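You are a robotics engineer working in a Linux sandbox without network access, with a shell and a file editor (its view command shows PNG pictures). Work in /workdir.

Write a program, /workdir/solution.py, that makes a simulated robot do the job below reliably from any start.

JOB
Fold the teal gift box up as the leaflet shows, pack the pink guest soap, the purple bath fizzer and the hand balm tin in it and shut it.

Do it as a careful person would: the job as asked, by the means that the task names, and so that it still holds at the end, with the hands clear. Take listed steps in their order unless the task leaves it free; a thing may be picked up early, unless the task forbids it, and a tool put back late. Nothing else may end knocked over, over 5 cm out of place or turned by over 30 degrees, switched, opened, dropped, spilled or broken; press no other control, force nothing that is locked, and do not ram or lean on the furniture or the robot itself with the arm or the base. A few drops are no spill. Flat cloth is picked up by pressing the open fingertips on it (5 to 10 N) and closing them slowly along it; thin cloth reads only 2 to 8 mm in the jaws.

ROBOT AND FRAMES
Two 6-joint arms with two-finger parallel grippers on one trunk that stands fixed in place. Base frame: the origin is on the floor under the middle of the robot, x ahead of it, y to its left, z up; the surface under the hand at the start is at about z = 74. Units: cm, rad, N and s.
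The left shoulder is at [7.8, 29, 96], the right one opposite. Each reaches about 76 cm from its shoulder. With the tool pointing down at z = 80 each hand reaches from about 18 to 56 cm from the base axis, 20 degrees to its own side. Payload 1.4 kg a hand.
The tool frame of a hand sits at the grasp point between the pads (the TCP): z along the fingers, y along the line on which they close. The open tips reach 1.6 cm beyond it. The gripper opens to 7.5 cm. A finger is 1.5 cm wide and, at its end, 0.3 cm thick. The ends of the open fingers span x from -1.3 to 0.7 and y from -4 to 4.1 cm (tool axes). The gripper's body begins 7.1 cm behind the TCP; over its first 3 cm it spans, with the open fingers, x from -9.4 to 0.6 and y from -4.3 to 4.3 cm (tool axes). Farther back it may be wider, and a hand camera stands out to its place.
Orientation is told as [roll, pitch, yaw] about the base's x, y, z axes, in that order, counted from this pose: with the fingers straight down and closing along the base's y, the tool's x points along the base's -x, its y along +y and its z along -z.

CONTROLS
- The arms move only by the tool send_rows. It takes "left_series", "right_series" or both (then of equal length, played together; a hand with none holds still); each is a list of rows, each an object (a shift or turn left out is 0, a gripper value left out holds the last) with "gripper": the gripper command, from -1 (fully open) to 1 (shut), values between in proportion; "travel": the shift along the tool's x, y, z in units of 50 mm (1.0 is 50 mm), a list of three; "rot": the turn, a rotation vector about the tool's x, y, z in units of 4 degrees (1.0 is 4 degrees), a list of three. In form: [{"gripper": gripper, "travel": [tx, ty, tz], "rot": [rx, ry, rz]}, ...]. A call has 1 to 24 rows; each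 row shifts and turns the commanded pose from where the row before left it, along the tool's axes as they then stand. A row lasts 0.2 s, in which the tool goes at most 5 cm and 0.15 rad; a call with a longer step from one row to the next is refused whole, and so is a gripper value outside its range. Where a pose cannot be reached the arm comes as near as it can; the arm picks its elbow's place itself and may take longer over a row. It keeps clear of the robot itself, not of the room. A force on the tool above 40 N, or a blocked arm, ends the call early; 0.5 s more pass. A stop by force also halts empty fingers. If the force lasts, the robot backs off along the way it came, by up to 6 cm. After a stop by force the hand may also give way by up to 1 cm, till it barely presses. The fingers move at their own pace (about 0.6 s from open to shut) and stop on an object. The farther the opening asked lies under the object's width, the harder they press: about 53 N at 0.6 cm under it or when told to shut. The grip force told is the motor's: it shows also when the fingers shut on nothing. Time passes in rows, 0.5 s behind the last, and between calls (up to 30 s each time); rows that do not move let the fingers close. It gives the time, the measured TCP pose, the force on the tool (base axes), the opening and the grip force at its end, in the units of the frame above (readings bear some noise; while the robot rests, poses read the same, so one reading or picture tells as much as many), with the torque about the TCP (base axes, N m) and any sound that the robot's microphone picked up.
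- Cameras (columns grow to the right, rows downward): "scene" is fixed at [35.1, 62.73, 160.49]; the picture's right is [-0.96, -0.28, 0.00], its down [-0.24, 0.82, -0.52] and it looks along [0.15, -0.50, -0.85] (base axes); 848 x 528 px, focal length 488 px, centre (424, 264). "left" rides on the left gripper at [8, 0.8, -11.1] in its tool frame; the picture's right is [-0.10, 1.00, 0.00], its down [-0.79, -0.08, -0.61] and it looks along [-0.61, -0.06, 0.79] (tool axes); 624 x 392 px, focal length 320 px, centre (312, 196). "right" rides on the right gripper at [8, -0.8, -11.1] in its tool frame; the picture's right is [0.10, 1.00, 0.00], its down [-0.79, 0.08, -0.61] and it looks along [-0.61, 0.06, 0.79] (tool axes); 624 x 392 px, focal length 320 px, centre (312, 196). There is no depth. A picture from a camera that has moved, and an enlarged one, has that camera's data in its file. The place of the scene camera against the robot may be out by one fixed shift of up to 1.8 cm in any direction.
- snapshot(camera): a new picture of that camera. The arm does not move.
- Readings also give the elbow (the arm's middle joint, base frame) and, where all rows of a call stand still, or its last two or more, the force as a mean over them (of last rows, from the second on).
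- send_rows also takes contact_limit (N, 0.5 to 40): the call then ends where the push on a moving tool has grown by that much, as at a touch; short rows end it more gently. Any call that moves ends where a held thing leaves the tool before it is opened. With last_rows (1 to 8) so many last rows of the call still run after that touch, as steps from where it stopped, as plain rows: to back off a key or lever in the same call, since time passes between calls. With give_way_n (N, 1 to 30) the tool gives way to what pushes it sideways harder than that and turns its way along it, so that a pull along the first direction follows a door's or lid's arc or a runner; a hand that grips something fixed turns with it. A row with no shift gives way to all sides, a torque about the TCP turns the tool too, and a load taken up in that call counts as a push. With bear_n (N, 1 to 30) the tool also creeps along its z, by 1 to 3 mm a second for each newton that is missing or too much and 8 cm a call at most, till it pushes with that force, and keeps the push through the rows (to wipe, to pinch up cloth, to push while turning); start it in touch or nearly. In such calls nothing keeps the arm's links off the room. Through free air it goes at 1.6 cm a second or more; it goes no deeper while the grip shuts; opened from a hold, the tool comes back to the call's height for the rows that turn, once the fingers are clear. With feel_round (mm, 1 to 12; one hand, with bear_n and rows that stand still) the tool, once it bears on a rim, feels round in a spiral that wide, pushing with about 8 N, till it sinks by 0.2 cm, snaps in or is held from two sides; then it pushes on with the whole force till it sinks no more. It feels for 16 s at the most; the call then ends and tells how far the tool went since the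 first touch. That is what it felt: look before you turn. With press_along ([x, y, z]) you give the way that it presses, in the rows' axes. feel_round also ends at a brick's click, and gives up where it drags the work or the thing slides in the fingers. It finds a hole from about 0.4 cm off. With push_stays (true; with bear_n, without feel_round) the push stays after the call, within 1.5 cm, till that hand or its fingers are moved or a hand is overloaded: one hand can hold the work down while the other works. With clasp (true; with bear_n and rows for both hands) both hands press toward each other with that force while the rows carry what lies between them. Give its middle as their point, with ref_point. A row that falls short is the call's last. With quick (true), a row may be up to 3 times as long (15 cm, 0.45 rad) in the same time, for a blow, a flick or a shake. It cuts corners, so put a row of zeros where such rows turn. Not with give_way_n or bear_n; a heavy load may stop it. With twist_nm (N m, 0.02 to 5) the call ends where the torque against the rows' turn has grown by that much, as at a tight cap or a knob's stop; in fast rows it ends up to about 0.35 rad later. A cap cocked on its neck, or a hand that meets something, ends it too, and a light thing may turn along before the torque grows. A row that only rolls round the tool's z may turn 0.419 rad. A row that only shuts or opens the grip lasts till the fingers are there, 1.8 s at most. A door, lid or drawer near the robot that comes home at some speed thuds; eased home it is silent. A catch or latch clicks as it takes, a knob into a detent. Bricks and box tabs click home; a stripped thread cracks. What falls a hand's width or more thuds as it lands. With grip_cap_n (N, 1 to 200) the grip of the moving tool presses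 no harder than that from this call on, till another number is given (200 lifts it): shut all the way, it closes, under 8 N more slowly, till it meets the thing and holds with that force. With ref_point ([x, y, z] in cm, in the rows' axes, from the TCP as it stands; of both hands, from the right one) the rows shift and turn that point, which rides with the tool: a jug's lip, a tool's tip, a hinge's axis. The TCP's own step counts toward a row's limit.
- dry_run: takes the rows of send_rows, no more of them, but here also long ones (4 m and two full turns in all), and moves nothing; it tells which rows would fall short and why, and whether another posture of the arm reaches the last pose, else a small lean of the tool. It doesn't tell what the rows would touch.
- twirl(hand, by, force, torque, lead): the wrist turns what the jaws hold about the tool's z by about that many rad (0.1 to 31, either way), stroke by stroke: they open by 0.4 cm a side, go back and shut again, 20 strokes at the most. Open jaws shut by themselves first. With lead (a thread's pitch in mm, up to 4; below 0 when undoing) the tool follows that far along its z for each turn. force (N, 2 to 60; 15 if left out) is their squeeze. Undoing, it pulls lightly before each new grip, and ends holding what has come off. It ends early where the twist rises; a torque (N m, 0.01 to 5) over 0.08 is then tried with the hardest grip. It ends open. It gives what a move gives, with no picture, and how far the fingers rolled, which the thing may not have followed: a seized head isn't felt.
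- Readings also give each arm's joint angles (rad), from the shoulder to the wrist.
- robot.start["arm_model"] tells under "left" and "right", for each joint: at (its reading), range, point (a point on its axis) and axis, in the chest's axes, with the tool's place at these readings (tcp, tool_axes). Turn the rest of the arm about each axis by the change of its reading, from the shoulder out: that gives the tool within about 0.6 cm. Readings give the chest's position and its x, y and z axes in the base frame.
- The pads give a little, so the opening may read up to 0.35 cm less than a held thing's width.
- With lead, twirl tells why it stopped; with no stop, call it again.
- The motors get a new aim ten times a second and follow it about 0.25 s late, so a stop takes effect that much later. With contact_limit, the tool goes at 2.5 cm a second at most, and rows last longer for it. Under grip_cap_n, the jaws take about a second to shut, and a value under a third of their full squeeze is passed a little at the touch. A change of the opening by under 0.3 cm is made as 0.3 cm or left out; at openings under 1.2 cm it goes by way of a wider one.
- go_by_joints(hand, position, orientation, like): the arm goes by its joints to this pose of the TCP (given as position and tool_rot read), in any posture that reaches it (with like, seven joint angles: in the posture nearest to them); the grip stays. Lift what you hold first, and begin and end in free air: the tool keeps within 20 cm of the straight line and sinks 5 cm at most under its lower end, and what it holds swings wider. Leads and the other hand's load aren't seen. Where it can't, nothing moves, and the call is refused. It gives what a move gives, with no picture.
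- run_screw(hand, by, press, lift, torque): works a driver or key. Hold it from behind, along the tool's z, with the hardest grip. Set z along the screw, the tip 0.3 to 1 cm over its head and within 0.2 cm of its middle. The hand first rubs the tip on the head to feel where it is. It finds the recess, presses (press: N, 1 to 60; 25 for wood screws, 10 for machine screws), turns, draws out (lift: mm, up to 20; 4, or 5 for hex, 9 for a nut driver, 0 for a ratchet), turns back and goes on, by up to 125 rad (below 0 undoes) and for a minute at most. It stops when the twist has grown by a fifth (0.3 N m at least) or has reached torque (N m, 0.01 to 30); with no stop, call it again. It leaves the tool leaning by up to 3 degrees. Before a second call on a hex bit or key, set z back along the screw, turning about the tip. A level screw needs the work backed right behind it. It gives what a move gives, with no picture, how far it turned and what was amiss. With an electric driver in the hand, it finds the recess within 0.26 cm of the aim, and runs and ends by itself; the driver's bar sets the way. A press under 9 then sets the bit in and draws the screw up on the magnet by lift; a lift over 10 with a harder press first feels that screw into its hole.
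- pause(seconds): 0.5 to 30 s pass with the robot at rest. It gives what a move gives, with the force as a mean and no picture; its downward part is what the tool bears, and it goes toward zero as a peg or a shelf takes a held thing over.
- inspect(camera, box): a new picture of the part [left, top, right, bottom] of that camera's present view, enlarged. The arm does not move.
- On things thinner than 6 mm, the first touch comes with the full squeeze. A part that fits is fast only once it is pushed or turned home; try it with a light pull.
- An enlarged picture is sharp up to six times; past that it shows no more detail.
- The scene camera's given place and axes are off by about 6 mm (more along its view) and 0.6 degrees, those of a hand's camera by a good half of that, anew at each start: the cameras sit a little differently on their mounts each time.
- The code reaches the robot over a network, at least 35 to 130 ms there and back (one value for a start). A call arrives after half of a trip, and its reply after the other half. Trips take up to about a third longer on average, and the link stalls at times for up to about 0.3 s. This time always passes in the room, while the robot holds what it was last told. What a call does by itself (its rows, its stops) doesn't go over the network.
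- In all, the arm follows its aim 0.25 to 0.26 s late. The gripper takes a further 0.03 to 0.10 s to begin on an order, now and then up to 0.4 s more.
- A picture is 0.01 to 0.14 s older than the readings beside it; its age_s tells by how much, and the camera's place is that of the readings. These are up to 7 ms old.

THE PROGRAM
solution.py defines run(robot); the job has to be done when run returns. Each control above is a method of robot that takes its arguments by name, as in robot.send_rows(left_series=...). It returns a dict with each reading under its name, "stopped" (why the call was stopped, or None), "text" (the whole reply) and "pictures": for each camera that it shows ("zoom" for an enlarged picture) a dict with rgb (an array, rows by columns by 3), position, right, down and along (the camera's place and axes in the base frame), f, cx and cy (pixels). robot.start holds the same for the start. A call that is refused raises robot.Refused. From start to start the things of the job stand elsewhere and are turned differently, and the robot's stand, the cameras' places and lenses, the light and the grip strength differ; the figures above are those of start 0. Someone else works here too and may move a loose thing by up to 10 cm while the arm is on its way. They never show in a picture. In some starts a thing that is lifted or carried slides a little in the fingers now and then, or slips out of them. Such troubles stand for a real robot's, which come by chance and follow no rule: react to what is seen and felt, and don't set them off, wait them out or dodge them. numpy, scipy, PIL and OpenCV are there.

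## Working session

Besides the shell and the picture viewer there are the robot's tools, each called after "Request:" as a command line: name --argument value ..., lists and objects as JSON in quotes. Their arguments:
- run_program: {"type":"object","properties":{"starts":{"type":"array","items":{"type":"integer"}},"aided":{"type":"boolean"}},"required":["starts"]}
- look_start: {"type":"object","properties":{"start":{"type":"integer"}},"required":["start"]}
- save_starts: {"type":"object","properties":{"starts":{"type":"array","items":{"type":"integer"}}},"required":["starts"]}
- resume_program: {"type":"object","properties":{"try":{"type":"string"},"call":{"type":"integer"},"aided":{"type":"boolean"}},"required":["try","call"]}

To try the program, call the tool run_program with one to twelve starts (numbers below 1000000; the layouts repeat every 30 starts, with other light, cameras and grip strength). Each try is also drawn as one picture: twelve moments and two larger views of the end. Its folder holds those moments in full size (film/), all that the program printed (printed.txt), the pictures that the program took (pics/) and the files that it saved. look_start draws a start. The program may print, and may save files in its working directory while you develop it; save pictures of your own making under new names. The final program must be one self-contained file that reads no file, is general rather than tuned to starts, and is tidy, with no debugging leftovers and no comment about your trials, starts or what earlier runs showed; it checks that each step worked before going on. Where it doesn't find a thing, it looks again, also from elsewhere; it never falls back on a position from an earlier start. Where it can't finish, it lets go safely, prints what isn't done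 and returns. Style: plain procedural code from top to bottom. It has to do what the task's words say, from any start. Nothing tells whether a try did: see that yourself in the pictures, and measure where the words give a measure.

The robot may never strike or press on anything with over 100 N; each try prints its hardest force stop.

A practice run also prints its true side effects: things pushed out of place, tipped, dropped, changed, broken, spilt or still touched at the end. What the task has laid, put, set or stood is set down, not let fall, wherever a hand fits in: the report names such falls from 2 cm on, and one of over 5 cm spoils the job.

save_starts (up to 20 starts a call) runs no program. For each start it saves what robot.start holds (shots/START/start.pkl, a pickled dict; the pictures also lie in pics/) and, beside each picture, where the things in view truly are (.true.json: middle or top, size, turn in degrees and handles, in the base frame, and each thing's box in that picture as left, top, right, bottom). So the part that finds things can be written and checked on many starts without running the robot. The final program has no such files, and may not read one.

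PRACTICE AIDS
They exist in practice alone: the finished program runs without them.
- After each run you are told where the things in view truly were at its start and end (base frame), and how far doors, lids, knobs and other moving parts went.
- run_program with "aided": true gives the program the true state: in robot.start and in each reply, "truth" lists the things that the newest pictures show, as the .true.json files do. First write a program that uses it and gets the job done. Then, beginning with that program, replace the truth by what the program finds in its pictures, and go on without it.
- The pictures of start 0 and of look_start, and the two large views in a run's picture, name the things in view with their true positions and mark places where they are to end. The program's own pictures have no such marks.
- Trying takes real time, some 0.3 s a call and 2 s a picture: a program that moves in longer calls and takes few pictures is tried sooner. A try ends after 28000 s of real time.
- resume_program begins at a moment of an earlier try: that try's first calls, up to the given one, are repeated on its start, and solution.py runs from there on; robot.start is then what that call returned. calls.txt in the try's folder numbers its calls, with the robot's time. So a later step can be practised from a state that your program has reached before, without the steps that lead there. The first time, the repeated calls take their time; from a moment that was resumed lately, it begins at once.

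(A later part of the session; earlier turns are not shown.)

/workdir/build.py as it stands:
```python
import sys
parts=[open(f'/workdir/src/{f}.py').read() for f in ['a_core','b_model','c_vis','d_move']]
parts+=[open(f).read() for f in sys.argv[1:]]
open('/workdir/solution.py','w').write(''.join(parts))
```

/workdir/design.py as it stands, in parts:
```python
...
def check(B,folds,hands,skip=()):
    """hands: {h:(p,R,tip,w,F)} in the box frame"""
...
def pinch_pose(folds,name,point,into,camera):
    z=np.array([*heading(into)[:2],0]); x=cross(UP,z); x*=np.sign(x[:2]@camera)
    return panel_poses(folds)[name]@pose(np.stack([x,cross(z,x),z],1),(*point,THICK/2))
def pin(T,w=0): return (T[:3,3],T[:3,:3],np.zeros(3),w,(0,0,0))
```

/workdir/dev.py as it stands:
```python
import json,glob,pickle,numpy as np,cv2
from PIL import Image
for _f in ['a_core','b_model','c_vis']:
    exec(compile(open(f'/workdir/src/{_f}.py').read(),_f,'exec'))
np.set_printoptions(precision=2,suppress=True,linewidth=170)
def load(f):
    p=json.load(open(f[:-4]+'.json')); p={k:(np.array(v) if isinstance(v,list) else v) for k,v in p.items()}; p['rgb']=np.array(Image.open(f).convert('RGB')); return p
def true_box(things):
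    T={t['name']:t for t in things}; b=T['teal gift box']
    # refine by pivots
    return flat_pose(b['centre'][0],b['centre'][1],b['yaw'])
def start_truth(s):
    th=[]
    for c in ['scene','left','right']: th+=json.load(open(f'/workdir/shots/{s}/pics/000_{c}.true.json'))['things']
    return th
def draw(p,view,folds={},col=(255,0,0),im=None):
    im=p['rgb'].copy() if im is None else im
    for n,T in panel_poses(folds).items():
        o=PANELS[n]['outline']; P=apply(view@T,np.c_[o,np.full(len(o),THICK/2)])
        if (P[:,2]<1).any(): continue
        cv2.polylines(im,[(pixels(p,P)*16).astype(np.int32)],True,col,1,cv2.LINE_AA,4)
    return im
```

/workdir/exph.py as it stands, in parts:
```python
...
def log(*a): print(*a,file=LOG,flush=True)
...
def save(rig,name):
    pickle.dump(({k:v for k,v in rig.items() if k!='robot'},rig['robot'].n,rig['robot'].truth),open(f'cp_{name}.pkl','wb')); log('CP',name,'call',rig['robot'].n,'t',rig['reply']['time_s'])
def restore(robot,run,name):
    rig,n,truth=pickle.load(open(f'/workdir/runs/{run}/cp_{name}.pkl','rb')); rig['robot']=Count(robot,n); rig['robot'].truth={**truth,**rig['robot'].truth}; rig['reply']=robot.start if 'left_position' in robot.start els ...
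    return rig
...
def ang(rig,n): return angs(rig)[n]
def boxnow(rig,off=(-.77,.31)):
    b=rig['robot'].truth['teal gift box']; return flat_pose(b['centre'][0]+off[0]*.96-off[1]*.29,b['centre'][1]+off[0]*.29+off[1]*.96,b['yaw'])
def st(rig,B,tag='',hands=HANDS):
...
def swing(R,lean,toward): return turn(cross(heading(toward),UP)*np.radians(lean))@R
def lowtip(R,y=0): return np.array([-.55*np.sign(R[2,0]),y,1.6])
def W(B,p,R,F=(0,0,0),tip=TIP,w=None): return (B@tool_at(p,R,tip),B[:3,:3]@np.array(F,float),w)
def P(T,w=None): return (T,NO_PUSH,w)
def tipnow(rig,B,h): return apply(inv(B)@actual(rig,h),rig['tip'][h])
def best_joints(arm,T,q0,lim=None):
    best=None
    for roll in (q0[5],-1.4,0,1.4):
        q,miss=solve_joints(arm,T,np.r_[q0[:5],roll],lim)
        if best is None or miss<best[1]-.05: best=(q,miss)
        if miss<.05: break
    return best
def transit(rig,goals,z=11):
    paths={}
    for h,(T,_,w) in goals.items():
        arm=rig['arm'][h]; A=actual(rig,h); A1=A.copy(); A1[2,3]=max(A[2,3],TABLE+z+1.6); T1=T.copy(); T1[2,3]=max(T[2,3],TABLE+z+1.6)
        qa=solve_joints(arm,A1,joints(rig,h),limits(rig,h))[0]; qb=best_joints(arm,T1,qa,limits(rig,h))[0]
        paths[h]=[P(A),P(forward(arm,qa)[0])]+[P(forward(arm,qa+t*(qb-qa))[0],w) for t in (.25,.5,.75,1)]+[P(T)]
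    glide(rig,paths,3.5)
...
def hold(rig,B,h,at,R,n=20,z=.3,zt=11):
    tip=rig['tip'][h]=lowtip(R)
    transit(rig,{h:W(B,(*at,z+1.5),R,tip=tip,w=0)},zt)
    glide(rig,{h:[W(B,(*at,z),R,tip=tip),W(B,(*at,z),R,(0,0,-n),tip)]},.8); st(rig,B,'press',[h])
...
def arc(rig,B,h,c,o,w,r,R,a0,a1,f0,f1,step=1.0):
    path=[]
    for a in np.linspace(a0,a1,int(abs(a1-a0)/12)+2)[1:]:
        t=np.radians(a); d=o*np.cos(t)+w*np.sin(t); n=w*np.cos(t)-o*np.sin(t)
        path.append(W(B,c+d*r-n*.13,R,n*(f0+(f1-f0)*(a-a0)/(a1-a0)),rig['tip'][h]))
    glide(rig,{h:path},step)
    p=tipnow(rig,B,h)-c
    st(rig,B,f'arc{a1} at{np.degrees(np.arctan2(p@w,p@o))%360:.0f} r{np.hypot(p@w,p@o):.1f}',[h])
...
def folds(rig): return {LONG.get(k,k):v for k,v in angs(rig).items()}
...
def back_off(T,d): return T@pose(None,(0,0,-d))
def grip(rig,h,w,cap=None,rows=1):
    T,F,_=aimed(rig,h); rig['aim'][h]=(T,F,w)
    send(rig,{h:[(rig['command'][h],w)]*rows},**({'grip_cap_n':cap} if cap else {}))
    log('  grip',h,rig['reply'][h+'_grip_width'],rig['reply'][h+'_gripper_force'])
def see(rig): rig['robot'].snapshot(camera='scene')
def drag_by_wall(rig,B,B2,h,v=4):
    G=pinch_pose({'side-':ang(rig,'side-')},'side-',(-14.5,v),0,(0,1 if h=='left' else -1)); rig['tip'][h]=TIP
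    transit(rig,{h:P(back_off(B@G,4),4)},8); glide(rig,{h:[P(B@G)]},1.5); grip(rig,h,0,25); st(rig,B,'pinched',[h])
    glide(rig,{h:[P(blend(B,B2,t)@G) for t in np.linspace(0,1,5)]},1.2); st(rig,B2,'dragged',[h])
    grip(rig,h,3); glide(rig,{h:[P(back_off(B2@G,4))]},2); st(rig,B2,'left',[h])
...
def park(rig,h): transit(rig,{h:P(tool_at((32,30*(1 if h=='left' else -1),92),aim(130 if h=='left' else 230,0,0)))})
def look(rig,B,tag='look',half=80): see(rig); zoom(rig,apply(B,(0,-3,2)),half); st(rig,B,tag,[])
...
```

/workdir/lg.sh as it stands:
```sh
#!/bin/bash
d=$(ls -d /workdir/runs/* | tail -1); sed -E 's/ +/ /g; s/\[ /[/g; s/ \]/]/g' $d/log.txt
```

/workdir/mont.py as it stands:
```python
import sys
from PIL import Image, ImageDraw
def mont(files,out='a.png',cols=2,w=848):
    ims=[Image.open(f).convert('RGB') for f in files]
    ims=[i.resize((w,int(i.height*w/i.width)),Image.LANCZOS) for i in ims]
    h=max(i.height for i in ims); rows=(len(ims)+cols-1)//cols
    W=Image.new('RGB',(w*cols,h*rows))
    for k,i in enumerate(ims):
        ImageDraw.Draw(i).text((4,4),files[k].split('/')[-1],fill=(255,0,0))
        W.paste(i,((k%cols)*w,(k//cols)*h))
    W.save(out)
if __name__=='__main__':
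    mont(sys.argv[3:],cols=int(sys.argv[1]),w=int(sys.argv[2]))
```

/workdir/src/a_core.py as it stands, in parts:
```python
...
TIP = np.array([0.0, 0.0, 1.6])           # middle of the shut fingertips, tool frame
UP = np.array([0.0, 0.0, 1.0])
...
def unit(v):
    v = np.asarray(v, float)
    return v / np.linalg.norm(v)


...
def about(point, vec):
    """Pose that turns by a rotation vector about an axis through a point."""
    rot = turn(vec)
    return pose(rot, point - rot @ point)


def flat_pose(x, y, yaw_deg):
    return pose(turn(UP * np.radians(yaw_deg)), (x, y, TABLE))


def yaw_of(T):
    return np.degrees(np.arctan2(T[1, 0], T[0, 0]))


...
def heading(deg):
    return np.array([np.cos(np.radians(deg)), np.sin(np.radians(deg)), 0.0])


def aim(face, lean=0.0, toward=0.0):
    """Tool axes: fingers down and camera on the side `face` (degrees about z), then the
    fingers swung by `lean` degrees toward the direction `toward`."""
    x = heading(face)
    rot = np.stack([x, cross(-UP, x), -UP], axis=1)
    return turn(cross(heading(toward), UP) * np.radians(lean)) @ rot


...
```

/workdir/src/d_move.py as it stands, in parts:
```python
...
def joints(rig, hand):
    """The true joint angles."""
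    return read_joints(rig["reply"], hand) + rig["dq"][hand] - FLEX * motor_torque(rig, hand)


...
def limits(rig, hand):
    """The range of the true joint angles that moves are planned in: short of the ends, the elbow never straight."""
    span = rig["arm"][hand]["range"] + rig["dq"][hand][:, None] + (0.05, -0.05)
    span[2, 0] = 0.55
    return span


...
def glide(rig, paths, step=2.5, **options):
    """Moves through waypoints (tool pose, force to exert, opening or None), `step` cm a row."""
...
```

View /workdir/a.png

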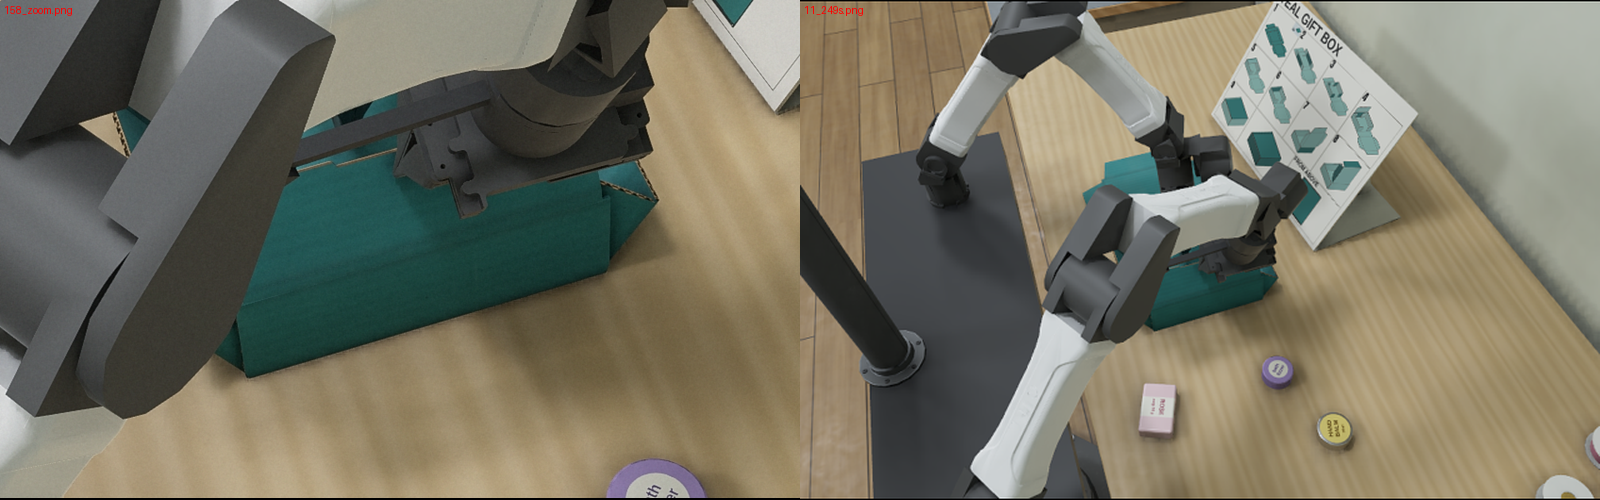

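```bash
cd /workdir; cat > t.py <<'E'
from design import *
B=flat_pose(41.5,7.5,0)
for s in (-1,1):
  sg='+-'[s<0]
  for v,lean in ((3,30),(5,30),(5,40)):
    T=pinch_pose({'side'+sg:90},'side'+sg,(s*14.4,v),(180+lean) if s>0 else -lean,(0,1))
    for u in (0,-3*s):
      for p in ((u,-8.3,10.5),(u,-3.5,5.5),(u,-4,1.5)):
        R=aim(180); print(sg,v,lean,p,check(B,{'side-':90,'side+':90},{'left':pin(T)[:4]+((0,0,-12),),'right':(p,R,np.array([0,3.9*np.sign(R[1,1]),1.6]),7.5,(0,5*(p[2]>6),-4*(p[2]<6)))}))
E
python3 t.py
```

```text
- 3 30 (0, -8.3, 10.5) l:el2.3 m1.1j5 x28 z6.8 b1.5 r:el1.1 m0.3j3 x41 z10.5 b10.3 gap8.2/7.7
- 3 30 (0, -3.5, 5.5) l:el2.3 m1.1j5 x28 z6.8 b1.5 r:el0.9 m0.4j3 x41 z5.5 b6.6 gap6.2/4.0
- 3 30 (0, -4, 1.5) l:el2.3 m1.1j5 x28 z6.8 b1.5 r:el1.0 m0.5j3 x32 z1.5 b3.0 gap5.4/3.5
- 3 30 (3, -8.3, 10.5) l:el2.3 m1.1j5 x28 z6.8 b1.5 r:el0.8 m0.2j3 x44 z10.5 b8.4 gap10.6/9.9
- 3 30 (3, -3.5, 5.5) l:el2.3 m1.1j5 x28 z6.8 b1.5 r:el0.5 m0.2j3 x44 z5.5 b4.7 gap6.3/4.1
- 3 30 (3, -4, 1.5) l:el2.3 m1.1j5 x28 z6.8 b1.5 r:el0.7 m0.3j3 x35 z1.5 b1.8 gap5.6/3.6
- 5 30 (0, -8.3, 10.5) l:el2.3 m1.0j5 x28 z6.8 b1.5 r:el1.1 m0.3j3 x41 z10.5 b10.3 gap9.4/9.4
- 5 30 (0, -3.5, 5.5) l:el2.3 m1.0j5 x28 z6.8 b1.5 r:el0.9 m0.4j3 x41 z5.5 b6.6 gap7.8/5.8
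- 5 30 (0, -4, 1.5) l:el2.3 m1.0j5 x28 z6.8 b1.5 r:el1.0 m0.5j3 x32 z1.5 b3.0 gap7.2/5.5
- 5 30 (3, -8.3, 10.5) l:el2.3 m1.0j5 x28 z6.8 b1.5 r:el0.8 m0.2j3 x44 z10.5 b8.4 gap11.6/11.2
- 5 30 (3, -3.5, 5.5) l:el2.3 m1.0j5 x28 z6.8 b1.5 r:el0.5 m0.2j3 x44 z5.5 b4.7 gap7.8/5.8
- 5 30 (3, -4, 1.5) l:el2.3 m1.0j5 x28 z6.8 b1.5 r:el0.7 m0.3j3 x35 z1.5 b1.8 gap7.4/5.5
- 5 40 (0, -8.3, 10.5) l:el2.4 m0.9j4 x28 z6.5 b1.1 r:el1.1 m0.3j3 x41 z10.5 b10.3 gap10.8/11.1
- 5 40 (0, -3.5, 5.5) l:el2.4 m0.9j4 x28 z6.5 b1.1 r:el0.9 m0.4j3 x41 z5.5 b6.6 gap9.1/7.0
- 5 40 (0, -4, 1.5) l:el2.4 m0.9j4 x28 z6.5 b1.1 r:el1.0 m0.5j3 x32 z1.5 b3.0 gap8.8/7.2
- 5 40 (3, -8.3, 10.5) l:el2.4 m0.9j4 x28 z6.5 b1.1 r:el0.8 m0.2j3 x44 z10.5 b8.4 gap12.7/12.7
- 5 40 (3, -3.5, 5.5) l:el2.4 m0.9j4 x28 z6.5 b1.1 r:el0.5 m0.2j3 x44 z5.5 b4.7 gap9.3/7.1
- 5 40 (3, -4, 1.5) l:el2.4 m0.9j4 x28 z6.5 b1.1 r:el0.7 m0.3j3 x35 z1.5 b1.8 gap9.0/7.2
+ 3 30 (0, -8.3, 10.5) l:el1.3 m0.8j3 x47 z6.8 b1.7 r:el1.1 m0.3j3 x41 z10.5 b10.3 gap4.8/5.6
+ 3 30 (0, -3.5, 5.5) l:el1.3 m0.8j3 x47 z6.8 b1.7 r:el0.9 m0.4j3 x41 z5.5 b6.6 gap2.1/0.8
+ 3 30 (0, -4, 1.5) l:el1.3 m0.8j3 x47 z6.8 b1.7 r:el1.0 m0.5j3 x32 z1.5 b3.0 gap2.7/1.6
+ 3 30 (-3, -8.3, 10.5) l:el1.3 m0.8j3 x47 z6.8 b1.7 r:el1.3 m0.4j3 x38 z10.5 b9.1 gap6.0/6.1
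+ 3 30 (-3, -3.5, 5.5) l:el1.3 m0.8j3 x47 z6.8 b1.7 r:el1.1 m0.5j3 x38 z5.5 b6.1 gap2.3/1.1
+ 3 30 (-3, -4, 1.5) l:el1.3 m0.8j3 x47 z6.8 b1.7 r:el1.2 m0.6j3 x29 z1.5 b4.8 gap2.8/1.9
+ 5 30 (0, -8.3, 10.5) l:el1.3 m0.8j3 x47 z6.8 b1.7 r:el1.1 m0.3j3 x41 z10.5 b10.3 gap6.5/7.6
+ 5 30 (0, -3.5, 5.5) l:el1.3 m0.8j3 x47 z6.8 b1.7 r:el0.9 m0.4j3 x41 z5.5 b6.6 gap4.0/2.6
+ 5 30 (0, -4, 1.5) l:el1.3 m0.8j3 x47 z6.8 b1.7 r:el1.0 m0.5j3 x32 z1.5 b3.0 gap4.6/3.5
+ 5 30 (-3, -8.3, 10.5) l:el1.3 m0.8j3 x47 z6.8 b1.7 r:el1.3 m0.4j3 x38 z10.5 b9.1 gap7.5/8.0
+ 5 30 (-3, -3.5, 5.5) l:el1.3 m0.8j3 x47 z6.8 b1.7 r:el1.1 m0.5j3 x38 z5.5 b6.1 gap4.1/2.7
+ 5 30 (-3, -4, 1.5) l:el1.3 m0.8j3 x47 z6.8 b1.7 r:el1.2 m0.6j3 x29 z1.5 b4.8 gap4.7/3.6
+ 5 40 (0, -8.3, 10.5) l:el1.4 m0.8j5 x47 z6.5 b1.3 r:el1.1 m0.3j3 x41 z10.5 b10.3 gap8.2/9.2
+ 5 40 (0, -3.5, 5.5) l:el1.4 m0.8j5 x47 z6.5 b1.3 r:el0.9 m0.4j3 x41 z5.5 b6.6 gap5.7/4.5
+ 5 40 (0, -4, 1.5) l:el1.4 m0.8j5 x47 z6.5 b1.3 r:el1.0 m0.5j3 x32 z1.5 b3.0 gap6.3/5.3
+ 5 40 (-3, -8.3, 10.5) l:el1.4 m0.8j5 x47 z6.5 b1.3 r:el1.3 m0.4j3 x38 z10.5 b9.1 gap9.0/9.4
+ 5 40 (-3, -3.5, 5.5) l:el1.4 m0.8j5 x47 z6.5 b1.3 r:el1.1 m0.5j3 x38 z5.5 b6.1 gap5.7/4.6
+ 5 40 (-3, -4, 1.5) l:el1.4 m0.8j5 x47 z6.5 b1.3 r:el1.2 m0.6j3 x29 z1.5 b4.8 gap6.4/5.4
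```

```bash
cd /workdir; cat > exp.py <<'E'

def run(robot):
    rig=restore(robot,'027_start18','sides'); B=boxnow(rig); h='left'
    R=swing(aim(90,25,270),10,180); c=np.array([9.65,3,.13]); o=heading(0)
    st(rig,B,'begin')
    for f in (10,18,26,26):
        arc(rig,B,h,c,o,UP,4.3,R,70,135,0,4)
        a=ang(rig,'side+')
        for k in (.5,1):
            t=np.radians(ang(rig,'side+')+3); n=UP*np.cos(t)-o*np.sin(t); n=unit(n-.3*UP)
            glide(rig,{h:[W(B,c+4.3*(o*np.cos(t)+UP*np.sin(t)),R,n*f*k,rig['tip'][h])]},.8); st(rig,B,f'force{f*k}',[h])
        arc(rig,B,h,c,o,UP,4.3,R,140,135,4,4)
        arc(rig,B,h,c,o,UP,4.3,R,135,60,3,0)
E
python3 build.py exph.py exp.py
```

```text
(no output)
```

Request:
resume_program --try "027_start18" --call 45 --aided true

```text
start 18: the program ran to its end; ended at 117 s after 20 calls; force stops 0; side effects: wb box is still touched; wb box right side is still touched; picture: runs/033_start18/film.png
truly, at the start (base frame, cm): teal gift box middle [41.6, 11.6, 74.1], turned 17.0 degrees; pink guest soap middle [29.4, -14.4, 75.2], turned -113.0 degrees; teal gift box inside top [41.5, 11.8, 74.3], turned 17.0 degrees; purple bath fizzer middle [48.6, -14.2, 75.1], turned 37.0 degrees; hand balm tin middle [52.4, -26.2, 75.0], turned 71.0 degrees; teal gift box left side middle [29.8, 8.0, 74.1], turned to 0.0 degrees (shut 90.0, open 0.0); teal gift box left front ear middle [32.9, -2.3, 74.1], turned to -0.0 degrees (shut 90.0, open 0.0); teal gift box left back ear middle [26.7, 18.3, 74.1], turned to 0.0 degrees (shut 90.0, open 0.0); teal gift box front wall middle [44.7, 1.2, 74.1], turned to -0.0 degrees (shut 90.0, open 0.0); teal gift box back wall middle [38.4, 22.0, 74.1], turned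 to -0.0 degrees (shut 90.0, open 0.0); teal gift box wall top middle [45.6, -1.6, 74.1], turned to -0.0 degrees (shut 90.0, open 0.0); teal gift box left lid wing middle [24.5, 28.9, 74.1], turned to 0.0 degrees (shut 90.0, open 0.0); teal gift box inner wall middle [46.4, -4.4, 74.1], turned to -0.0 degrees (shut 90.0, open 0.0); teal gift box lid middle [35.4, 31.8, 74.1], turned to 0.0 degrees (shut 90.0, open 0.0); teal gift box right side middle [53.3, 15.2, 74.1], turned to 0.0 degrees (shut 90.0, open 0.0); teal gift box right front ear middle [56.5, 4.9, 74.1], turned to -0.0 degrees (shut 90.0, open 0.0)
truly, at the end (base frame, cm): teal gift box middle [41.6, 11.5, 74.1], turned 18.0 degrees; pink guest soap middle [29.4, -14.4, 75.2], turned -113.0 degrees; teal gift box inside top [41.5, 11.7, 74.3], turned 18.0 degrees; purple bath fizzer middle [48.6, -14.2, 75.1], turned 37.0 degrees; hand balm tin middle [52.4, -26.2, 75.0], turned 71.0 degrees; teal gift box right side middle [51.1, 14.6, 76.8], turned to 82.8 degrees (shut 90.0, open 0.0); teal gift box left side middle [31.5, 8.3, 76.6], turned to 68.9 degrees (shut 90.0, open 0.0); teal gift box right back ear middle [49.8, 24.7, 76.5], turned to -41.0 degrees (shut 90.0, open 0.0); teal gift box back wall middle [38.2, 21.8, 74.2], turned to 0.0 degrees (shut 90.0, open 0.0); teal gift box front wall middle [44.9, 1.2, 74.2], turned to 0.1 degrees (shut 90.0, open 0.0); teal gift box left back ear middle [28.1, 18.5, 76.6], turned to -1.3 degrees (shut 90.0, open 0.0); teal gift box left front ear middle [34.7, -2.0, 76.6], turned to -1.3 degrees (shut 90.0, open 0.0); teal gift box right front ear middle [56.0, 5.6, 76.5], turned to -41.0 degrees (shut 90.0, open 0.0); teal gift box wall top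 middle [45.8, -1.6, 74.2], turned to -0.0 degrees (shut 90.0, open 0.0); teal gift box inner wall middle [46.7, -4.4, 74.2], turned to -0.0 degrees (shut 90.0, open 0.0); teal gift box right lid wing middle [45.7, 35.4, 74.2], turned to 1.4 degrees (shut 90.0, open 0.0)
truly, parts that move: teal gift box left side turns from 90 (shut) to 0 (open) degrees: 0 at the start, 0 to 68.9 on the way, 68.9 at the end; teal gift box left front ear turns from 90 (shut) to 0 (open) degrees: -0 at the start, -1.3 to -0 on the way, -1.3 at the end; teal gift box left back ear turns from 90 (shut) to 0 (open) degrees: 0 at the start, -1.3 to 0 on the way, -1.3 at the end; teal gift box front wall turns from 90 (shut) to 0 (open) degrees: -0 at the start, -0 to 0.1 on the way, 0.1 at the end; teal gift box back wall turns from 90 (shut) to 0 (open) degrees: -0 at the start, -0 to -0 on the way, 0 at the end; teal gift box wall top turns from 90 (shut) to 0 (open) degrees: -0 at the start, -0 to -0 on the way, -0 at the end; teal gift box left lid wing turns from 90 (shut) to 0 (open) degrees: 0 at the start, 0 to 0 on the way, 0 at the end; teal gift box inner wall turns from 90 (shut) to 0 (open) degrees: -0 at the start, -0 to -0 on the way, -0 at the end
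```

```bash
cd /workdir; ./lg.sh
```

```text
86 begin L[11.43 3.49 3.41] F[-0.3 -0.2 0.1] R[-2.4 0.88 0.37] F[0.3 -0.3 -20.9] box[0. 0.] 0 t0 
88 arc135 at137 r3.9 L[6.8 3.19 2.76] F[-3. 0.6 -1.3] box[0. 0.] 0 t0 side+=134.5 fe+=-0.6 be+=-0.5
89 force5.0 L[6.67 3.2 2.59] F[-2.6 0.1 -3.] box[0. 0.] 0 t0 side+=136.5 fe+=-3.3 be+=-3.3
90 force10 L[6.54 3.09 2.46] F[-4.9 0.1 -7.] box[0. 0.] 0 t0 side+=139.3 fe+=-8.9 be+=-8.9
91 arc135 at139 r3.9 L[6.68 3.15 2.69] F[-3.3 0.5 -0.4] box[0. 0.] 0 t0 side+=136.1 fe+=-4.9 be+=-4.9
93 arc60 at60 r4.4 L[11.84 2.84 3.95] F[-0.3 0.2 0.3] box[0. 0.] 0 t0 side+=77.1 fe+=-1.1 be+=-1.1
95 arc135 at138 r4.1 L[6.6 3.11 2.88] F[-2.6 0.4 -1.6] box[0. 0.] 0 t0 side+=135.2 fe+=-1.6 be+=-1.6
96 force9.0 L[6.38 3.03 2.6] F[-4.3 0.2 -6.6] box[0. 0.] 0 t0 side+=139.1 fe+=-8.3 be+=-8.3
97 force18 L[5.98 2.99 2.04] F[-8.3 0.6 -13.1] box[0. 0.] 0 t0 side+=145.3 fe+=-22.6 be+=-22.5
98 arc135 at144 r4.1 L[6.3 3.16 2.56] F[-2.8 0.9 0.] box[0. 0.] 0 t0 side+=140.8 fe+=-16.6 be+=-16.6
100 arc60 at60 r4.4 L[11.85 2.95 3.91] F[-0.3 0.3 0.2] box[0. 0.] 0 t0 side+=82.5 fe+=-9.3 be+=-9.3
102 arc135 at141 r4.3 L[6.29 3.24 2.83] F[-2.4 0.2 -1.4] box[0. 0.] 0 t0 side+=138.1 fe+=-10.0 be+=-10.0
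104 force13.0 L[5.96 3.08 2.34] F[-6. 0.3 -9.5] box[0. 0.] 0 t0 side+=145.1 fe+=-23.4 be+=-23.3
105 force26 L[5.23 2.91 1.12] F[-10.4 1.6 -17.8] box[0. 0.] 0 t0 side+=160.7 fe+=-74.7 be+=-74.7
107 arc135 at152 r4.6 L[5.57 3.3 2.31] F[-2.1 0.6 0.7] box[0. 0.] 0 t0 side+=148.1 fe+=-44.7 be+=-44.7
109 arc60 at62 r4.5 L[11.72 2.89 4.08] F[-0.2 0.3 -0.3] box[0. 0.] 0 t0 side+=89.5 fe+=-37.2 be+=-37.2
111 arc135 at149 r4.6 L[5.67 3.34 2.5] F[-2. 0.7 -0.7] box[0. 0.] 0 t0 side+=146.1
112 force13.0 L[5.1 3.22 1.49] F[-4.5 0.7 -8.7] box[0. 0.] 0 t0 side+=159.0 fe+=-71.7 be+=-71.7
114 force26 L[4.85 3.22 1.1] F[-5.3 -0.3 -23.9] box[0. 0.] 0 t0 side+=161.5 fe+=-78.9 be+=-78.9
116 arc135 at149 r5.3 L[5.11 3.55 2.89] F[-1.5 -0.3 -2.1] box[0. 0.] 0 t0 side+=146.0 fe+=-41.1 be+=-41.0
118 arc60 at90 r4.3 L[9.66 3.05 4.4] F[2.2 -0.8 -1.8] box[0. 0.] 0 t0 side+=82.8
```

```bash
cd /workdir; cat >> exph.py <<'E'
def crush(rig,B,h,c,out,R,goal=160,r=4.3):
    o=heading(out); arc(rig,B,h,c,o,UP,r,R,70,138,0,5)
    for f in (12,17,21,25,29):
        p=tipnow(rig,B,h)-c; a=np.degrees(np.arctan2(p@UP,p@o))
        if a>goal: break
        t=np.radians(a+5); n=unit(UP*np.cos(t)-o*np.sin(t)-.3*UP)
        glide(rig,{h:[W(B,c+r*(o*np.cos(t)+UP*np.sin(t)),R,n*f,rig['tip'][h])]},.8); st(rig,B,f'force{f} from{a:.0f}',[h])
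    arc(rig,B,h,c,o,UP,r,R,150,140,3,3); arc(rig,B,h,c,o,UP,r,R,140,75,2,0)
def twist_ear(rig,B,h,s,e,tops,lean=15,a0=None,side=86):
    sg='+-'[s<0]; name=('front' if e<0 else 'back')+' ear'+sg; rig['tip'][h]=TIP; S=ang(rig,'side'+sg); A=folds(rig)[name]
    def G(a,S): return B@(pinch_pose({'side+':S,name:a},name,(14.4,e*10.9),180+e*lean,(0,e)) if s>0 else pinch_pose({'side-':S,name:a},name,(-14.4,e*10.9),0,(0,-e)))
    for a0 in np.arange(A,60,4):
        T=G(a0,side); T[:3,3]=G(A,S)[:3,3]
        if best_joints(rig['arm'][h],back_off(T,2),joints(rig,h),limits(rig,h))[1]<.3: break
    log('  ear',name,A,a0)
    transit(rig,{h:P(back_off(T,4),4.5)},8); glide(rig,{h:[P(T)]},1.5); st(rig,B,'around',[h]); grip(rig,h,0,20); st(rig,B,'pinched',[h])
    a=a0
    for top in tops:
        glide(rig,{h:[P(G(x,side)) for x in np.linspace(a,top,int(abs(top-a)/15)+2)]},1.5); st(rig,B,f'to{top}',[h]); a=top
    grip(rig,h,2.5); glide(rig,{h:[P(back_off(G(a,side),4))]},2); st(rig,B,'left',[h])
def tilt_by_wall(rig,B,h,crease_v,top,v=5.5):
    G=pinch_pose({'side-':85},'side-',(-14.4,v),-22,(0,1)); rig['tip'][h]=TIP
    transit(rig,{h:P(back_off(B@G,4),4)},8); glide(rig,{h:[P(B@G)]},1.5); grip(rig,h,0,25); st(rig,B,'pinched',[h])
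    def way(a,f=2): return (B@about(np.array([0,crease_v,.13]),np.radians([-np.sign(crease_v)*a,0,0]))@G,UP*f,None)
    glide(rig,{h:[way(a) for a in np.linspace(0,top,5)]},1.5); st(rig,B,'tilted',[h])
    glide(rig,{h:[way(a,0) for a in np.linspace(top,0,5)]},1.5); st(rig,B,'down',[h])
    grip(rig,h,3); glide(rig,{h:[P(back_off(B@G,4))]},2); st(rig,B,'left',[h])
E
cat > exp.py <<'E'

def run(robot):
    rig=restore(robot,'027_start18','sides'); B=boxnow(rig)
    crush(rig,B,'left',np.array([9.65,3,.13]),0,swing(aim(90,25,270),10,180))
    transit(rig,{'left':W(B,(6,10,12),aim(90,35,270))}); R=swing(aim(270,30,90),15,0)
    transit(rig,{'right':W(B,(-13,-3,3.5),R,tip=lowtip(R),w=0)}); rig['tip']['right']=lowtip(R)
    hold(rig,B,'left',(3,2),swing(aim(90,35,270),20,180))
    crush(rig,B,'right',np.array([-9.65,-3,.13]),180,R)
    park(rig,'left'); park(rig,'right'); look(rig,B); B=boxnow(rig)
    save(rig,'sides')
    hold(rig,B,'left',(0,12.5),aim(90,38,270),10)
    twist_ear(rig,B,'right',-1,-1,(140,88))
    park(rig,'right')
    drag_by_wall(rig,B,flat_pose(41.5,7.5,-3),'left'); see(rig); B=boxnow(rig); log(B[:3,3],yaw_of(B))
    hold(rig,B,'left',(0,15.5),aim(90,38,270),10)
    twist_ear(rig,B,'right',1,-1,(140,88),lean=30)
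    transit(rig,{'right':W(B,(0,-14,12),aim(250,30,70))})
    park(rig,'left')
    hold(rig,B,'right',(0,-12.8),aim(270,42,90),15)
    twist_ear(rig,B,'left',1,1,(140,88),lean=22)
    twist_ear(rig,B,'left',-1,1,(140,88))
    save(rig,'ears')
    tilt_by_wall(rig,B,'left',-8.15,33)
    park(rig,'left'); park(rig,'right'); look(rig,B); B=boxnow(rig)
    save(rig,'tilted')
E
python3 build.py exph.py exp.py
```

```text
(no output)
```

Request:
resume_program --try "027_start18" --call 45 --aided true

```text
start 18: the program ran to its end; ended at 260 s after 77 calls; force stops 0; side effects: none; picture: runs/034_start18/film.png
truly, at the start (base frame, cm): teal gift box middle [41.6, 11.6, 74.1], turned 17.0 degrees; pink guest soap middle [29.4, -14.4, 75.2], turned -113.0 degrees; teal gift box inside top [41.5, 11.8, 74.3], turned 17.0 degrees; purple bath fizzer middle [48.6, -14.2, 75.1], turned 37.0 degrees; hand balm tin middle [52.4, -26.2, 75.0], turned 71.0 degrees; teal gift box left side middle [29.8, 8.0, 74.1], turned to 0.0 degrees (shut 90.0, open 0.0); teal gift box left front ear middle [32.9, -2.3, 74.1], turned to -0.0 degrees (shut 90.0, open 0.0); teal gift box left back ear middle [26.7, 18.3, 74.1], turned to 0.0 degrees (shut 90.0, open 0.0); teal gift box front wall middle [44.7, 1.2, 74.1], turned to -0.0 degrees (shut 90.0, open 0.0); teal gift box back wall middle [38.4, 22.0, 74.1], turned to -0.0 degrees (shut 90.0, open 0.0); teal gift box wall top middle [45.6, -1.6, 74.1], turned to -0.0 degrees (shut 90.0, open 0.0); teal gift box left lid wing middle [24.5, 28.9, 74.1], turned to 0.0 degrees (shut 90.0, open 0.0); teal gift box inner wall middle [46.4, -4.4, 74.1], turned to -0.0 degrees (shut 90.0, open 0.0);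 teal gift box lid middle [35.4, 31.8, 74.1], turned to 0.0 degrees (shut 90.0, open 0.0); teal gift box right side middle [53.3, 15.2, 74.1], turned to 0.0 degrees (shut 90.0, open 0.0); teal gift box right front ear middle [56.5, 4.9, 74.1], turned to -0.0 degrees (shut 90.0, open 0.0)
truly, at the end (base frame, cm): teal gift box middle [41.7, 7.8, 74.2], turned -5.0 degrees; pink guest soap middle [29.4, -14.4, 75.2], turned -113.0 degrees; teal gift box inside top [41.7, 7.9, 74.3], turned -5.0 degrees; purple bath fizzer middle [48.4, -14.7, 75.1], turned 45.0 degrees; hand balm tin middle [52.4, -26.2, 75.0], turned 71.0 degrees; teal gift box left lid wing middle [32.3, 30.1, 74.2], turned to 1.3 degrees (shut 90.0, open 0.0); teal gift box left back ear middle [35.4, 17.1, 77.0], turned to 70.5 degrees (shut 90.0, open 0.0); teal gift box lid middle [43.5, 28.8, 74.1], turned to 0.0 degrees (shut 90.0, open 0.0); teal gift box lid flap middle [44.3, 38.6, 74.2], turned to 0.0 degrees (shut 90.0, open 0.0); teal gift box back wall middle [42.6, 18.6, 74.2], turned to -0.0 degrees (shut 90.0, open 0.0); teal gift box left side middle [31.9, 8.6, 76.8], turned to 86.1 degrees (shut 90.0, open 0.0); teal gift box right back ear middle [49.6, 15.9, 77.1], turned to 71.3 degrees (shut 90.0, open 0.0); teal gift box right lid wing middle [54.7, 28.2, 74.2], turned to 1.3 degrees (shut 90.0, open 0.0); teal gift box inner wall middle [40.3, -8.9, 74.9], turned to 0.1 degrees (shut 90.0, open 0.0); teal gift box wall top middle [40.5, -6.0, 74.6], turned to 1.3 degrees (shut 90.0, open 0.0); teal gift box right side middle [51.6, 6.9, 76.8], turned to 83.6 degrees (shut 90.0, open 0.0)
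truly, parts that move: teal gift box left side turns from 90 (shut) to 0 (open) degrees: 0 at the start, 0 to 161.1 on the way, 86.1 at the end; teal gift box left front ear turns from 90 (shut) to 0 (open) degrees: -0 at the start, -77.4 to 139.4 on the way, 71.5 at the end; teal gift box left back ear turns from 90 (shut) to 0 (open) degrees: 0 at the start, -77.4 to 137.8 on the way, 70.5 at the end; teal gift box front wall turns from 90 (shut) to 0 (open) degrees: -0 at the start, -1.3 to 22 on the way, -0 at the end; teal gift box back wall turns from 90 (shut) to 0 (open) degrees: -0 at the start, -4.5 to 0.3 on the way, -0 at the end; teal gift box wall top turns from 90 (shut) to 0 (open) degrees: -0 at the start, -0 to 9.2 on the way, 1.3 at the end; teal gift box left lid wing turns from 90 (shut) to 0 (open) degrees: 0 at the start, 0 to 1.4 on the way, 1.3 at the end; teal gift box inner wall turns from 90 (shut) to 0 (open) degrees: -0 at the start, -0 to 0.1 on the way, 0.1 at the end
```

```bash
cd /workdir; ./lg.sh; python3 mont.py 2 800 $(ls runs/034*/pics/*zoom.png | tail -2)
```

```text
88 arc138 at139 r4.1 L[6.6 3.21 2.81] F[-3.3 0.2 -3.] box[0. 0.] 0 t0 side+=136.0 fe+=-2.9 be+=-2.8
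89 force12 from139 L[6.22 3.03 2.4] F[-5.4 0.3 -9.4] box[0. 0.] 0 t0 side+=142.1 fe+=-13.8 be+=-13.8
90 force17 from146 L[5.83 3.08 2.01] F[-5.7 -0.4 -15.2] box[0. 0.] 0 t0 side+=146.6 fe+=-26.2 be+=-26.1
91 force21 from154 L[5.51 3.09 1.52] F[-5.1 -0.5 -19.5] box[0. 0.] 0 t0 side+=153.1 fe+=-48.4 be+=-48.4
93 arc140 at150 r4.4 L[5.87 3.16 2.28] F[-2. 0.8 1.] box[0. 0.] 0 t0 side+=147.0 fe+=-40.3 be+=-40.3
95 arc75 at74 r4.3 L[10.8 2.81 4.27] F[-0.4 0.4 0.4] box[0. 0.] 0 t0 side+=85.3 fe+=-32.6 be+=-32.6
105 press L[2.89 2.38 -0.24] F[1.2 -0.5 -18.7] box[0. 0.] 0 t0 
107 arc138 at136 r4.6 R[-6.34 -3. 3.29] F[2.6 -0.1 -3.7] box[0. 0.] 0 t0 side-=135.0
109 force12 from136 R[-6.05 -2.94 2.96] F[5.2 -0.2 -10.] box[0. 0.] 0 t0 side-=140.3 fe-=-10.6 be-=-10.5
110 force17 from142 R[-5.78 -2.85 2.72] F[6.7 -0.5 -15.] box[0. 0.] 0 t0 side-=145.3 fe-=-23.0 be-=-23.0
111 force21 from146 R[-5.55 -2.74 2.38] F[7.2 -0.8 -18.8] box[0. 0.] 0 t0 side-=150.6 fe-=-40.5 be-=-40.4
112 force25 from151 R[-5.27 -2.74 1.61] F[5.6 -1.8 -20.2] box[0. 0.] 0 t0 side-=161.1 fe-=-77.4 be-=-77.4
113 arc140 at145 r4.7 R[-5.82 -2.95 2.78] F[-0.2 -1.3 0.8] box[0. 0.] 0 t0 side-=145.1 fe-=-37.7 be-=-37.7
115 arc75 at68 r4.3 R[-11.23 -3.04 4.1] F[0.3 0. 0.1] box[0. 0.] 0 t0 side-=88.4
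122 look box[0. 0.] 0 t0 
CP sides call 66 t 122.5
128 press L[-0.3 12.71 0.05] F[0.6 -0.1 -8.6] box[0. 0.] 0 t0 
 ear front ear- -37.7 2.299999999999997
134 around R[-11.66 -10.31 3.59] F[0.5 0.2 -2.] box[0. 0.] 0 t0 
 grip right 0.23 20.0
138 pinched R[-10.83 -10.45 3.52] F[-0.9 0.4 -0.3] box[-0.6 -0.] -2 t0 side-=84.0 fe-=3.6 be-=-34.9
143 to140 R[-8.22 -5.56 3.89] F[0.6 -0.6 -1.3] box[-0.4 -0.1] -2 t0 side-=86.0 fe-=139.4
146 to88 R[-7.26 -7.93 3.84] F[0.5 -0. -1.3] box[-0.4 -0.1] -2 t0 side-=86.7 fe-=89.1
 grip right 2.54 0.0
148 left R[-7.42 -8.07 7.13] F[-0.1 -0.4 1.1] box[-0.4 -0.1] -2 t0 fe-=71.9
 grip left 0.23 24.6
159 pinched L[-9.89 3.96 3.34] F[-0. 0.1 -0.1] box[0.1 -0.] -1 t0 front=0.0 side+=84.9
160 dragged L[-9.92 4.32 3.31] F[-0.1 -0.3 0.7] box[-0.1 0.5] -0 t0 back=-0.1 side+=84.5
 grip left 3.04 0.0
162 left L[-10.09 4.33 7.12] F[-0.7 -0.3 2.1] box[-0.1 0.5] -0 t0 
[41.47 7.97 74.] -3.0000000000000004
168 press L[-0.39 15.87 -0.22] F[0.7 -0.2 -8.4] box[0. 0.] -0 t0 
 ear front ear+ -32.6 -12.600000000000001
 MISS right 5.2 [0.4 1.22 0.55 1.29 1.03 -1.3]
 MISS right 1.8 [0.43 1.29 0.55 1.2 1.04 -1.26]
173 around R[11.33 -10.03 3.59] F[-0.1 0.4 -0.7] box[0. 0.] -0 t0 
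 grip right 0.23 19.6
177 pinched R[11.16 -9.9 3.52] F[0.1 0.2 -0.7] box[0.2 0.] -0 t0 side+=85.3 fe+=-11.0
 MISS right 1.5 [0.7 1.28 0.55 1.3 2.04 1.61]
182 to140 R[8.31 -6.23 3.71] F[-0.5 -0.5 -0.3] box[0. -0.1] -1 t1 front=1.1 back=-4.5 lid=3.4 side+=89.8 fe+=137.5
 MISS right 12.8 [0.7 1.25 0.55 1.35 2.04 1.61]
 MISS right 1.9 [0.7 1.28 0.55 1.26 2.04 1.38]
184 to88 R[6.93 -8.45 3.83] F[1.2 1. -1.8] box[-0.5 -0.2] -2 t0 front=0.5 back=-0.0 lid=0.0 side+=86.6 fe+=86.9
 grip right 2.46 0.0
186 left R[6.14 -8.18 7.09] F[-0.5 -0.2 1.] box[-0.5 -0.2] -2 t0 side+=84.8 fe+=70.1
198 press R[-0.55 -13.08 0.03] F[-0.1 -0.2 -14.2] box[-0.5 -0.2] -2 t0 front=-0.0 top=1.2
 ear back ear+ -32.6 -24.6
 MISS left 0.6 [0.18 1.21 0.55 1.53 1.2 -1.89]
202 around L[11.35 10.2 3.16] F[-0.6 -0. 0.3] box[-0.5 -0.2] -2 t0 
 grip left 0.2 57.9
206 pinched L[11.45 10.1 3.] F[-0.2 0.2 0.2] box[-0.5 -0.2] -2 t0 side+=86.2 be+=-22.6
214 to140 L[7.93 5.45 3.21] F[0. 0.7 0.6] box[-0.5 -0.2] -2 t0 front=-1.3 back=0.3 side+=83.4 be+=139.3
216 to88 L[6.94 7.63 3.34] F[0.6 0.3 0.1] box[-0.5 -0.2] -2 t0 front=-0.0 back=0.0 side+=84.0 be+=88.3
 grip left 2.46 0.2
218 left L[6.4 7.86 7.19] F[-0.3 0.5 0.8] box[-0.5 -0.2] -2 t0 be+=71.4
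 ear back ear- -34.9 -18.9
224 around L[-11.44 10.6 3.25] F[0.3 -0.6 -2.1] box[-0.5 -0.2] -2 t0 
 grip left 0.23 19.3
228 pinched L[-11.37 10.71 3.17] F[-0.3 -0.4 0.] box[-0.6 -0.2] -2 t0 side-=85.3 be-=-19.6
233 to140 L[-8.31 5.35 3.19] F[0.5 0.8 1.2] box[-0.6 -0.2] -2 t0 side-=86.5 be-=137.8
236 to88 L[-7.2 7.95 3.14] F[0.1 0.3 1.9] box[-0.6 -0.2] -2 t0 side-=86.8 be-=87.9
 grip left 2.54 0.0
237 left L[-7.38 8.1 7.12] F[-0. 0.3 2.] box[-0.6 -0.2] -2 t0 be-=70.6
CP ears call 111 t 237.4
 grip left 0.23 24.9
246 pinched L[-10.31 4.98 3.24] F[0.3 0.3 0.2] box[-0.6 -0.2] -2 t0 side-=86.0
248 tilted L[-10.47 1.27 10.39] F[1. 0.6 1.] box[-0.6 -1.4] -2 t31 side-=85.2 front=22.0 back=-1.9 top=9.2 fe+=69.6
251 down L[-10.32 5.05 3.28] F[0.6 -0.6 -0.1] box[-0.6 -0.2] -2 t0 side-=86.0 fe-=71.5 front=-0.0 back=-0.0 top=1.4 side+=83.6
 grip left 3.04 0.1
253 left L[-10.55 6.49 6.74] F[-0.5 0.4 2.3] box[-0.6 -0.2] -2 t0 
259 look box[-0.6 -0.1] -2 t0 
CP tilted call 122 t 259.4
```

View /workdir/a.png

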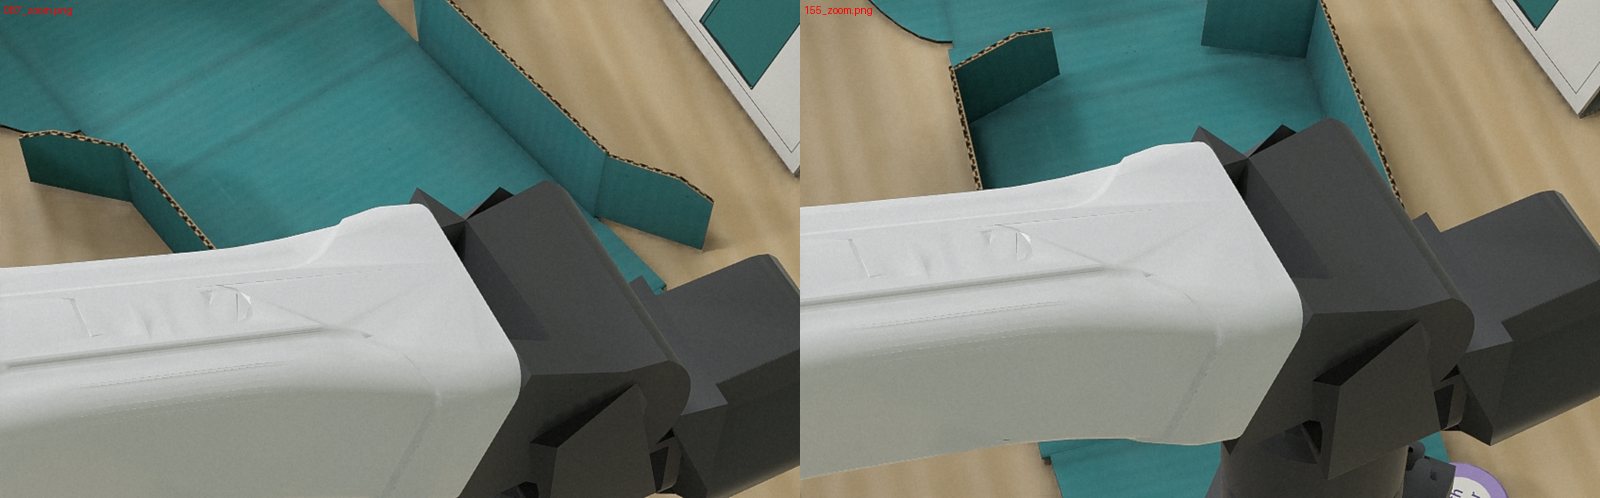

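```bash
cd /workdir; cat > exp.py <<'E'

def run(robot):
    rig=restore(robot,'034_start18','tilted'); B=boxnow(rig); h='right'
    R=swing(aim(180,25,90),8,0); rig['tip'][h]=TIP
    transit(rig,{h:W(B,(-2,-22,6),R,w=0)}); rig['robot'].snapshot(camera='right'); st(rig,B,'seen',[h])
    hold(rig,B,'left',(2,2),aim(90,40,270),22)
    glide(rig,{h:[W(B,(-2,-21,2),R),W(B,(-2,-21,.4),R),W(B,(-2,-18,.4),R)]},1); st(rig,B,'under',[h])
    c=np.array([-2,-8.15,.13])
    for a0,a1 in ((2,20),(20,40),(40,60),(60,80)):
        arc(rig,B,h,c,heading(270),UP,9.5,R,a0,a1,2,2)
    R=aim(180,14,0); s=np.sign(R[1,1]); p=tipnow(rig,B,h)
    glide(rig,{h:[W(B,p,R,(0,2,0))]},1)
    tip=rig['tip'][h]=lowtip(R,4.0*s)
    glide(rig,{h:[W(B,p+(0,.3,0),R,(0,2,0),tip,7.5)]},.6); st(rig,B,'opened',[h])
    save(rig,'front')
    c=np.array([-2,-8.15,5.43])
    for a0,a1,f in ((-10,10,3),(10,25,5),(25,40,6),(40,55,6),(55,70,6),(70,85,6)):
        arc(rig,B,h,c,UP,heading(90),4.3,R,a0,a1,f,f)
    save(rig,'over')
    park(rig,'left'); st(rig,B,'alone',[h]); rig['robot'].snapshot(camera='right')
    for a0,a1,f in ((85,100,6),(100,115,6),(115,130,5),(130,145,5)):
        arc(rig,B,h,c,UP,heading(90),4.3,R,a0,a1,f,f)
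    rig['robot'].snapshot(camera='right')
E
python3 build.py exph.py exp.py
```

```text
(no output)
```

Request:
resume_program --try "034_start18" --call 122 --aided true

```text
start 18: the program ran to its end; ended at 292 s after 24 calls; force stops 0; side effects: none; picture: runs/035_start18/film.png
truly, at the start (base frame, cm): teal gift box middle [41.6, 11.6, 74.1], turned 17.0 degrees; pink guest soap middle [29.4, -14.4, 75.2], turned -113.0 degrees; teal gift box inside top [41.5, 11.8, 74.3], turned 17.0 degrees; purple bath fizzer middle [48.6, -14.2, 75.1], turned 37.0 degrees; hand balm tin middle [52.4, -26.2, 75.0], turned 71.0 degrees; teal gift box left side middle [29.8, 8.0, 74.1], turned to 0.0 degrees (shut 90.0, open 0.0); teal gift box left front ear middle [32.9, -2.3, 74.1], turned to -0.0 degrees (shut 90.0, open 0.0); teal gift box left back ear middle [26.7, 18.3, 74.1], turned to 0.0 degrees (shut 90.0, open 0.0); teal gift box front wall middle [44.7, 1.2, 74.1], turned to -0.0 degrees (shut 90.0, open 0.0); teal gift box back wall middle [38.4, 22.0, 74.1], turned to -0.0 degrees (shut 90.0, open 0.0); teal gift box wall top middle [45.6, -1.6, 74.1], turned to -0.0 degrees (shut 90.0, open 0.0); teal gift box left lid wing middle [24.5, 28.9, 74.1], turned to 0.0 degrees (shut 90.0, open 0.0); teal gift box inner wall middle [46.4, -4.4, 74.1], turned to -0.0 degrees (shut 90.0, open 0.0); teal gift box lid middle [35.4, 31.8, 74.1], turned to 0.0 degrees (shut 90.0, open 0.0); teal gift box right side middle [53.3, 15.2, 74.1], turned to 0.0 degrees (shut 90.0, open 0.0); teal gift box right front ear middle [56.5, 4.9, 74.1], turned to -0.0 degrees (shut 90.0, open 0.0)
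truly, at the end (base frame, cm): teal gift box middle [41.7, 7.8, 74.2], turned -5.0 degrees; pink guest soap middle [29.4, -14.4, 75.2], turned -113.0 degrees; teal gift box inside top [41.7, 7.9, 74.3], turned -5.0 degrees; purple bath fizzer middle [48.4, -14.7, 75.1], turned 45.0 degrees; hand balm tin middle [52.4, -26.2, 75.0], turned 71.0 degrees; teal gift box left front ear middle [33.9, -0.3, 77.0], turned to 71.5 degrees (shut 90.0, open 0.0); teal gift box front wall middle [40.8, -3.0, 74.4], turned to 6.3 degrees (shut 90.0, open 0.0); teal gift box wall top middle [40.5, -6.0, 74.8], turned to 0.9 degrees (shut 90.0, open 0.0); teal gift box right back ear middle [49.6, 15.9, 77.1], turned to 71.3 degrees (shut 90.0, open 0.0); teal gift box inner wall middle [40.3, -8.9, 75.2], turned to 1.1 degrees (shut 90.0, open 0.0); teal gift box right side middle [51.6, 6.9, 76.8], turned to 83.6 degrees (shut 90.0, open 0.0); teal gift box right front ear middle [48.1, -1.7, 77.1], turned to 69.6 degrees (shut 90.0, open 0.0); teal gift box back wall middle [42.6, 18.6, 74.2], turned to 0.0 degrees (shut 90.0, open 0.0); teal gift box left back ear middle [35.4, 17.1, 77.0], turned to 70.5 degrees (shut 90.0, open 0.0); teal gift box left side middle [31.9, 8.6, 76.8], turned to 86.1 degrees (shut 90.0, open 0.0); teal gift box lid middle [43.5, 28.8, 74.2], turned to -0.0 degrees (shut 90.0, open 0.0)
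truly, parts that move: teal gift box left side turns from 90 (shut) to 0 (open) degrees: 0 at the start, 0 to 161.1 on the way, 86.1 at the end; teal gift box left front ear turns from 90 (shut) to 0 (open) degrees: -0 at the start, -77.4 to 139.4 on the way, 71.5 at the end; teal gift box left back ear turns from 90 (shut) to 0 (open) degrees: 0 at the start, -77.4 to 137.8 on the way, 70.5 at the end; teal gift box front wall turns from 90 (shut) to 0 (open) degrees: -0 at the start, -1.3 to 22 on the way, 6.3 at the end; teal gift box back wall turns from 90 (shut) to 0 (open) degrees: -0 at the start, -4.5 to 0.3 on the way, 0 at the end; teal gift box wall top turns from 90 (shut) to 0 (open) degrees: -0 at the start, -0.8 to 9.2 on the way, 0.9 at the end; teal gift box left lid wing turns from 90 (shut) to 0 (open) degrees: 0 at the start, 0 to 1.3 on the way, 1.3 at the end; teal gift box inner wall turns from 90 (shut) to 0 (open) degrees: -0 at the start, -0.6 to 1.1 on the way, 1.1 at the end
```

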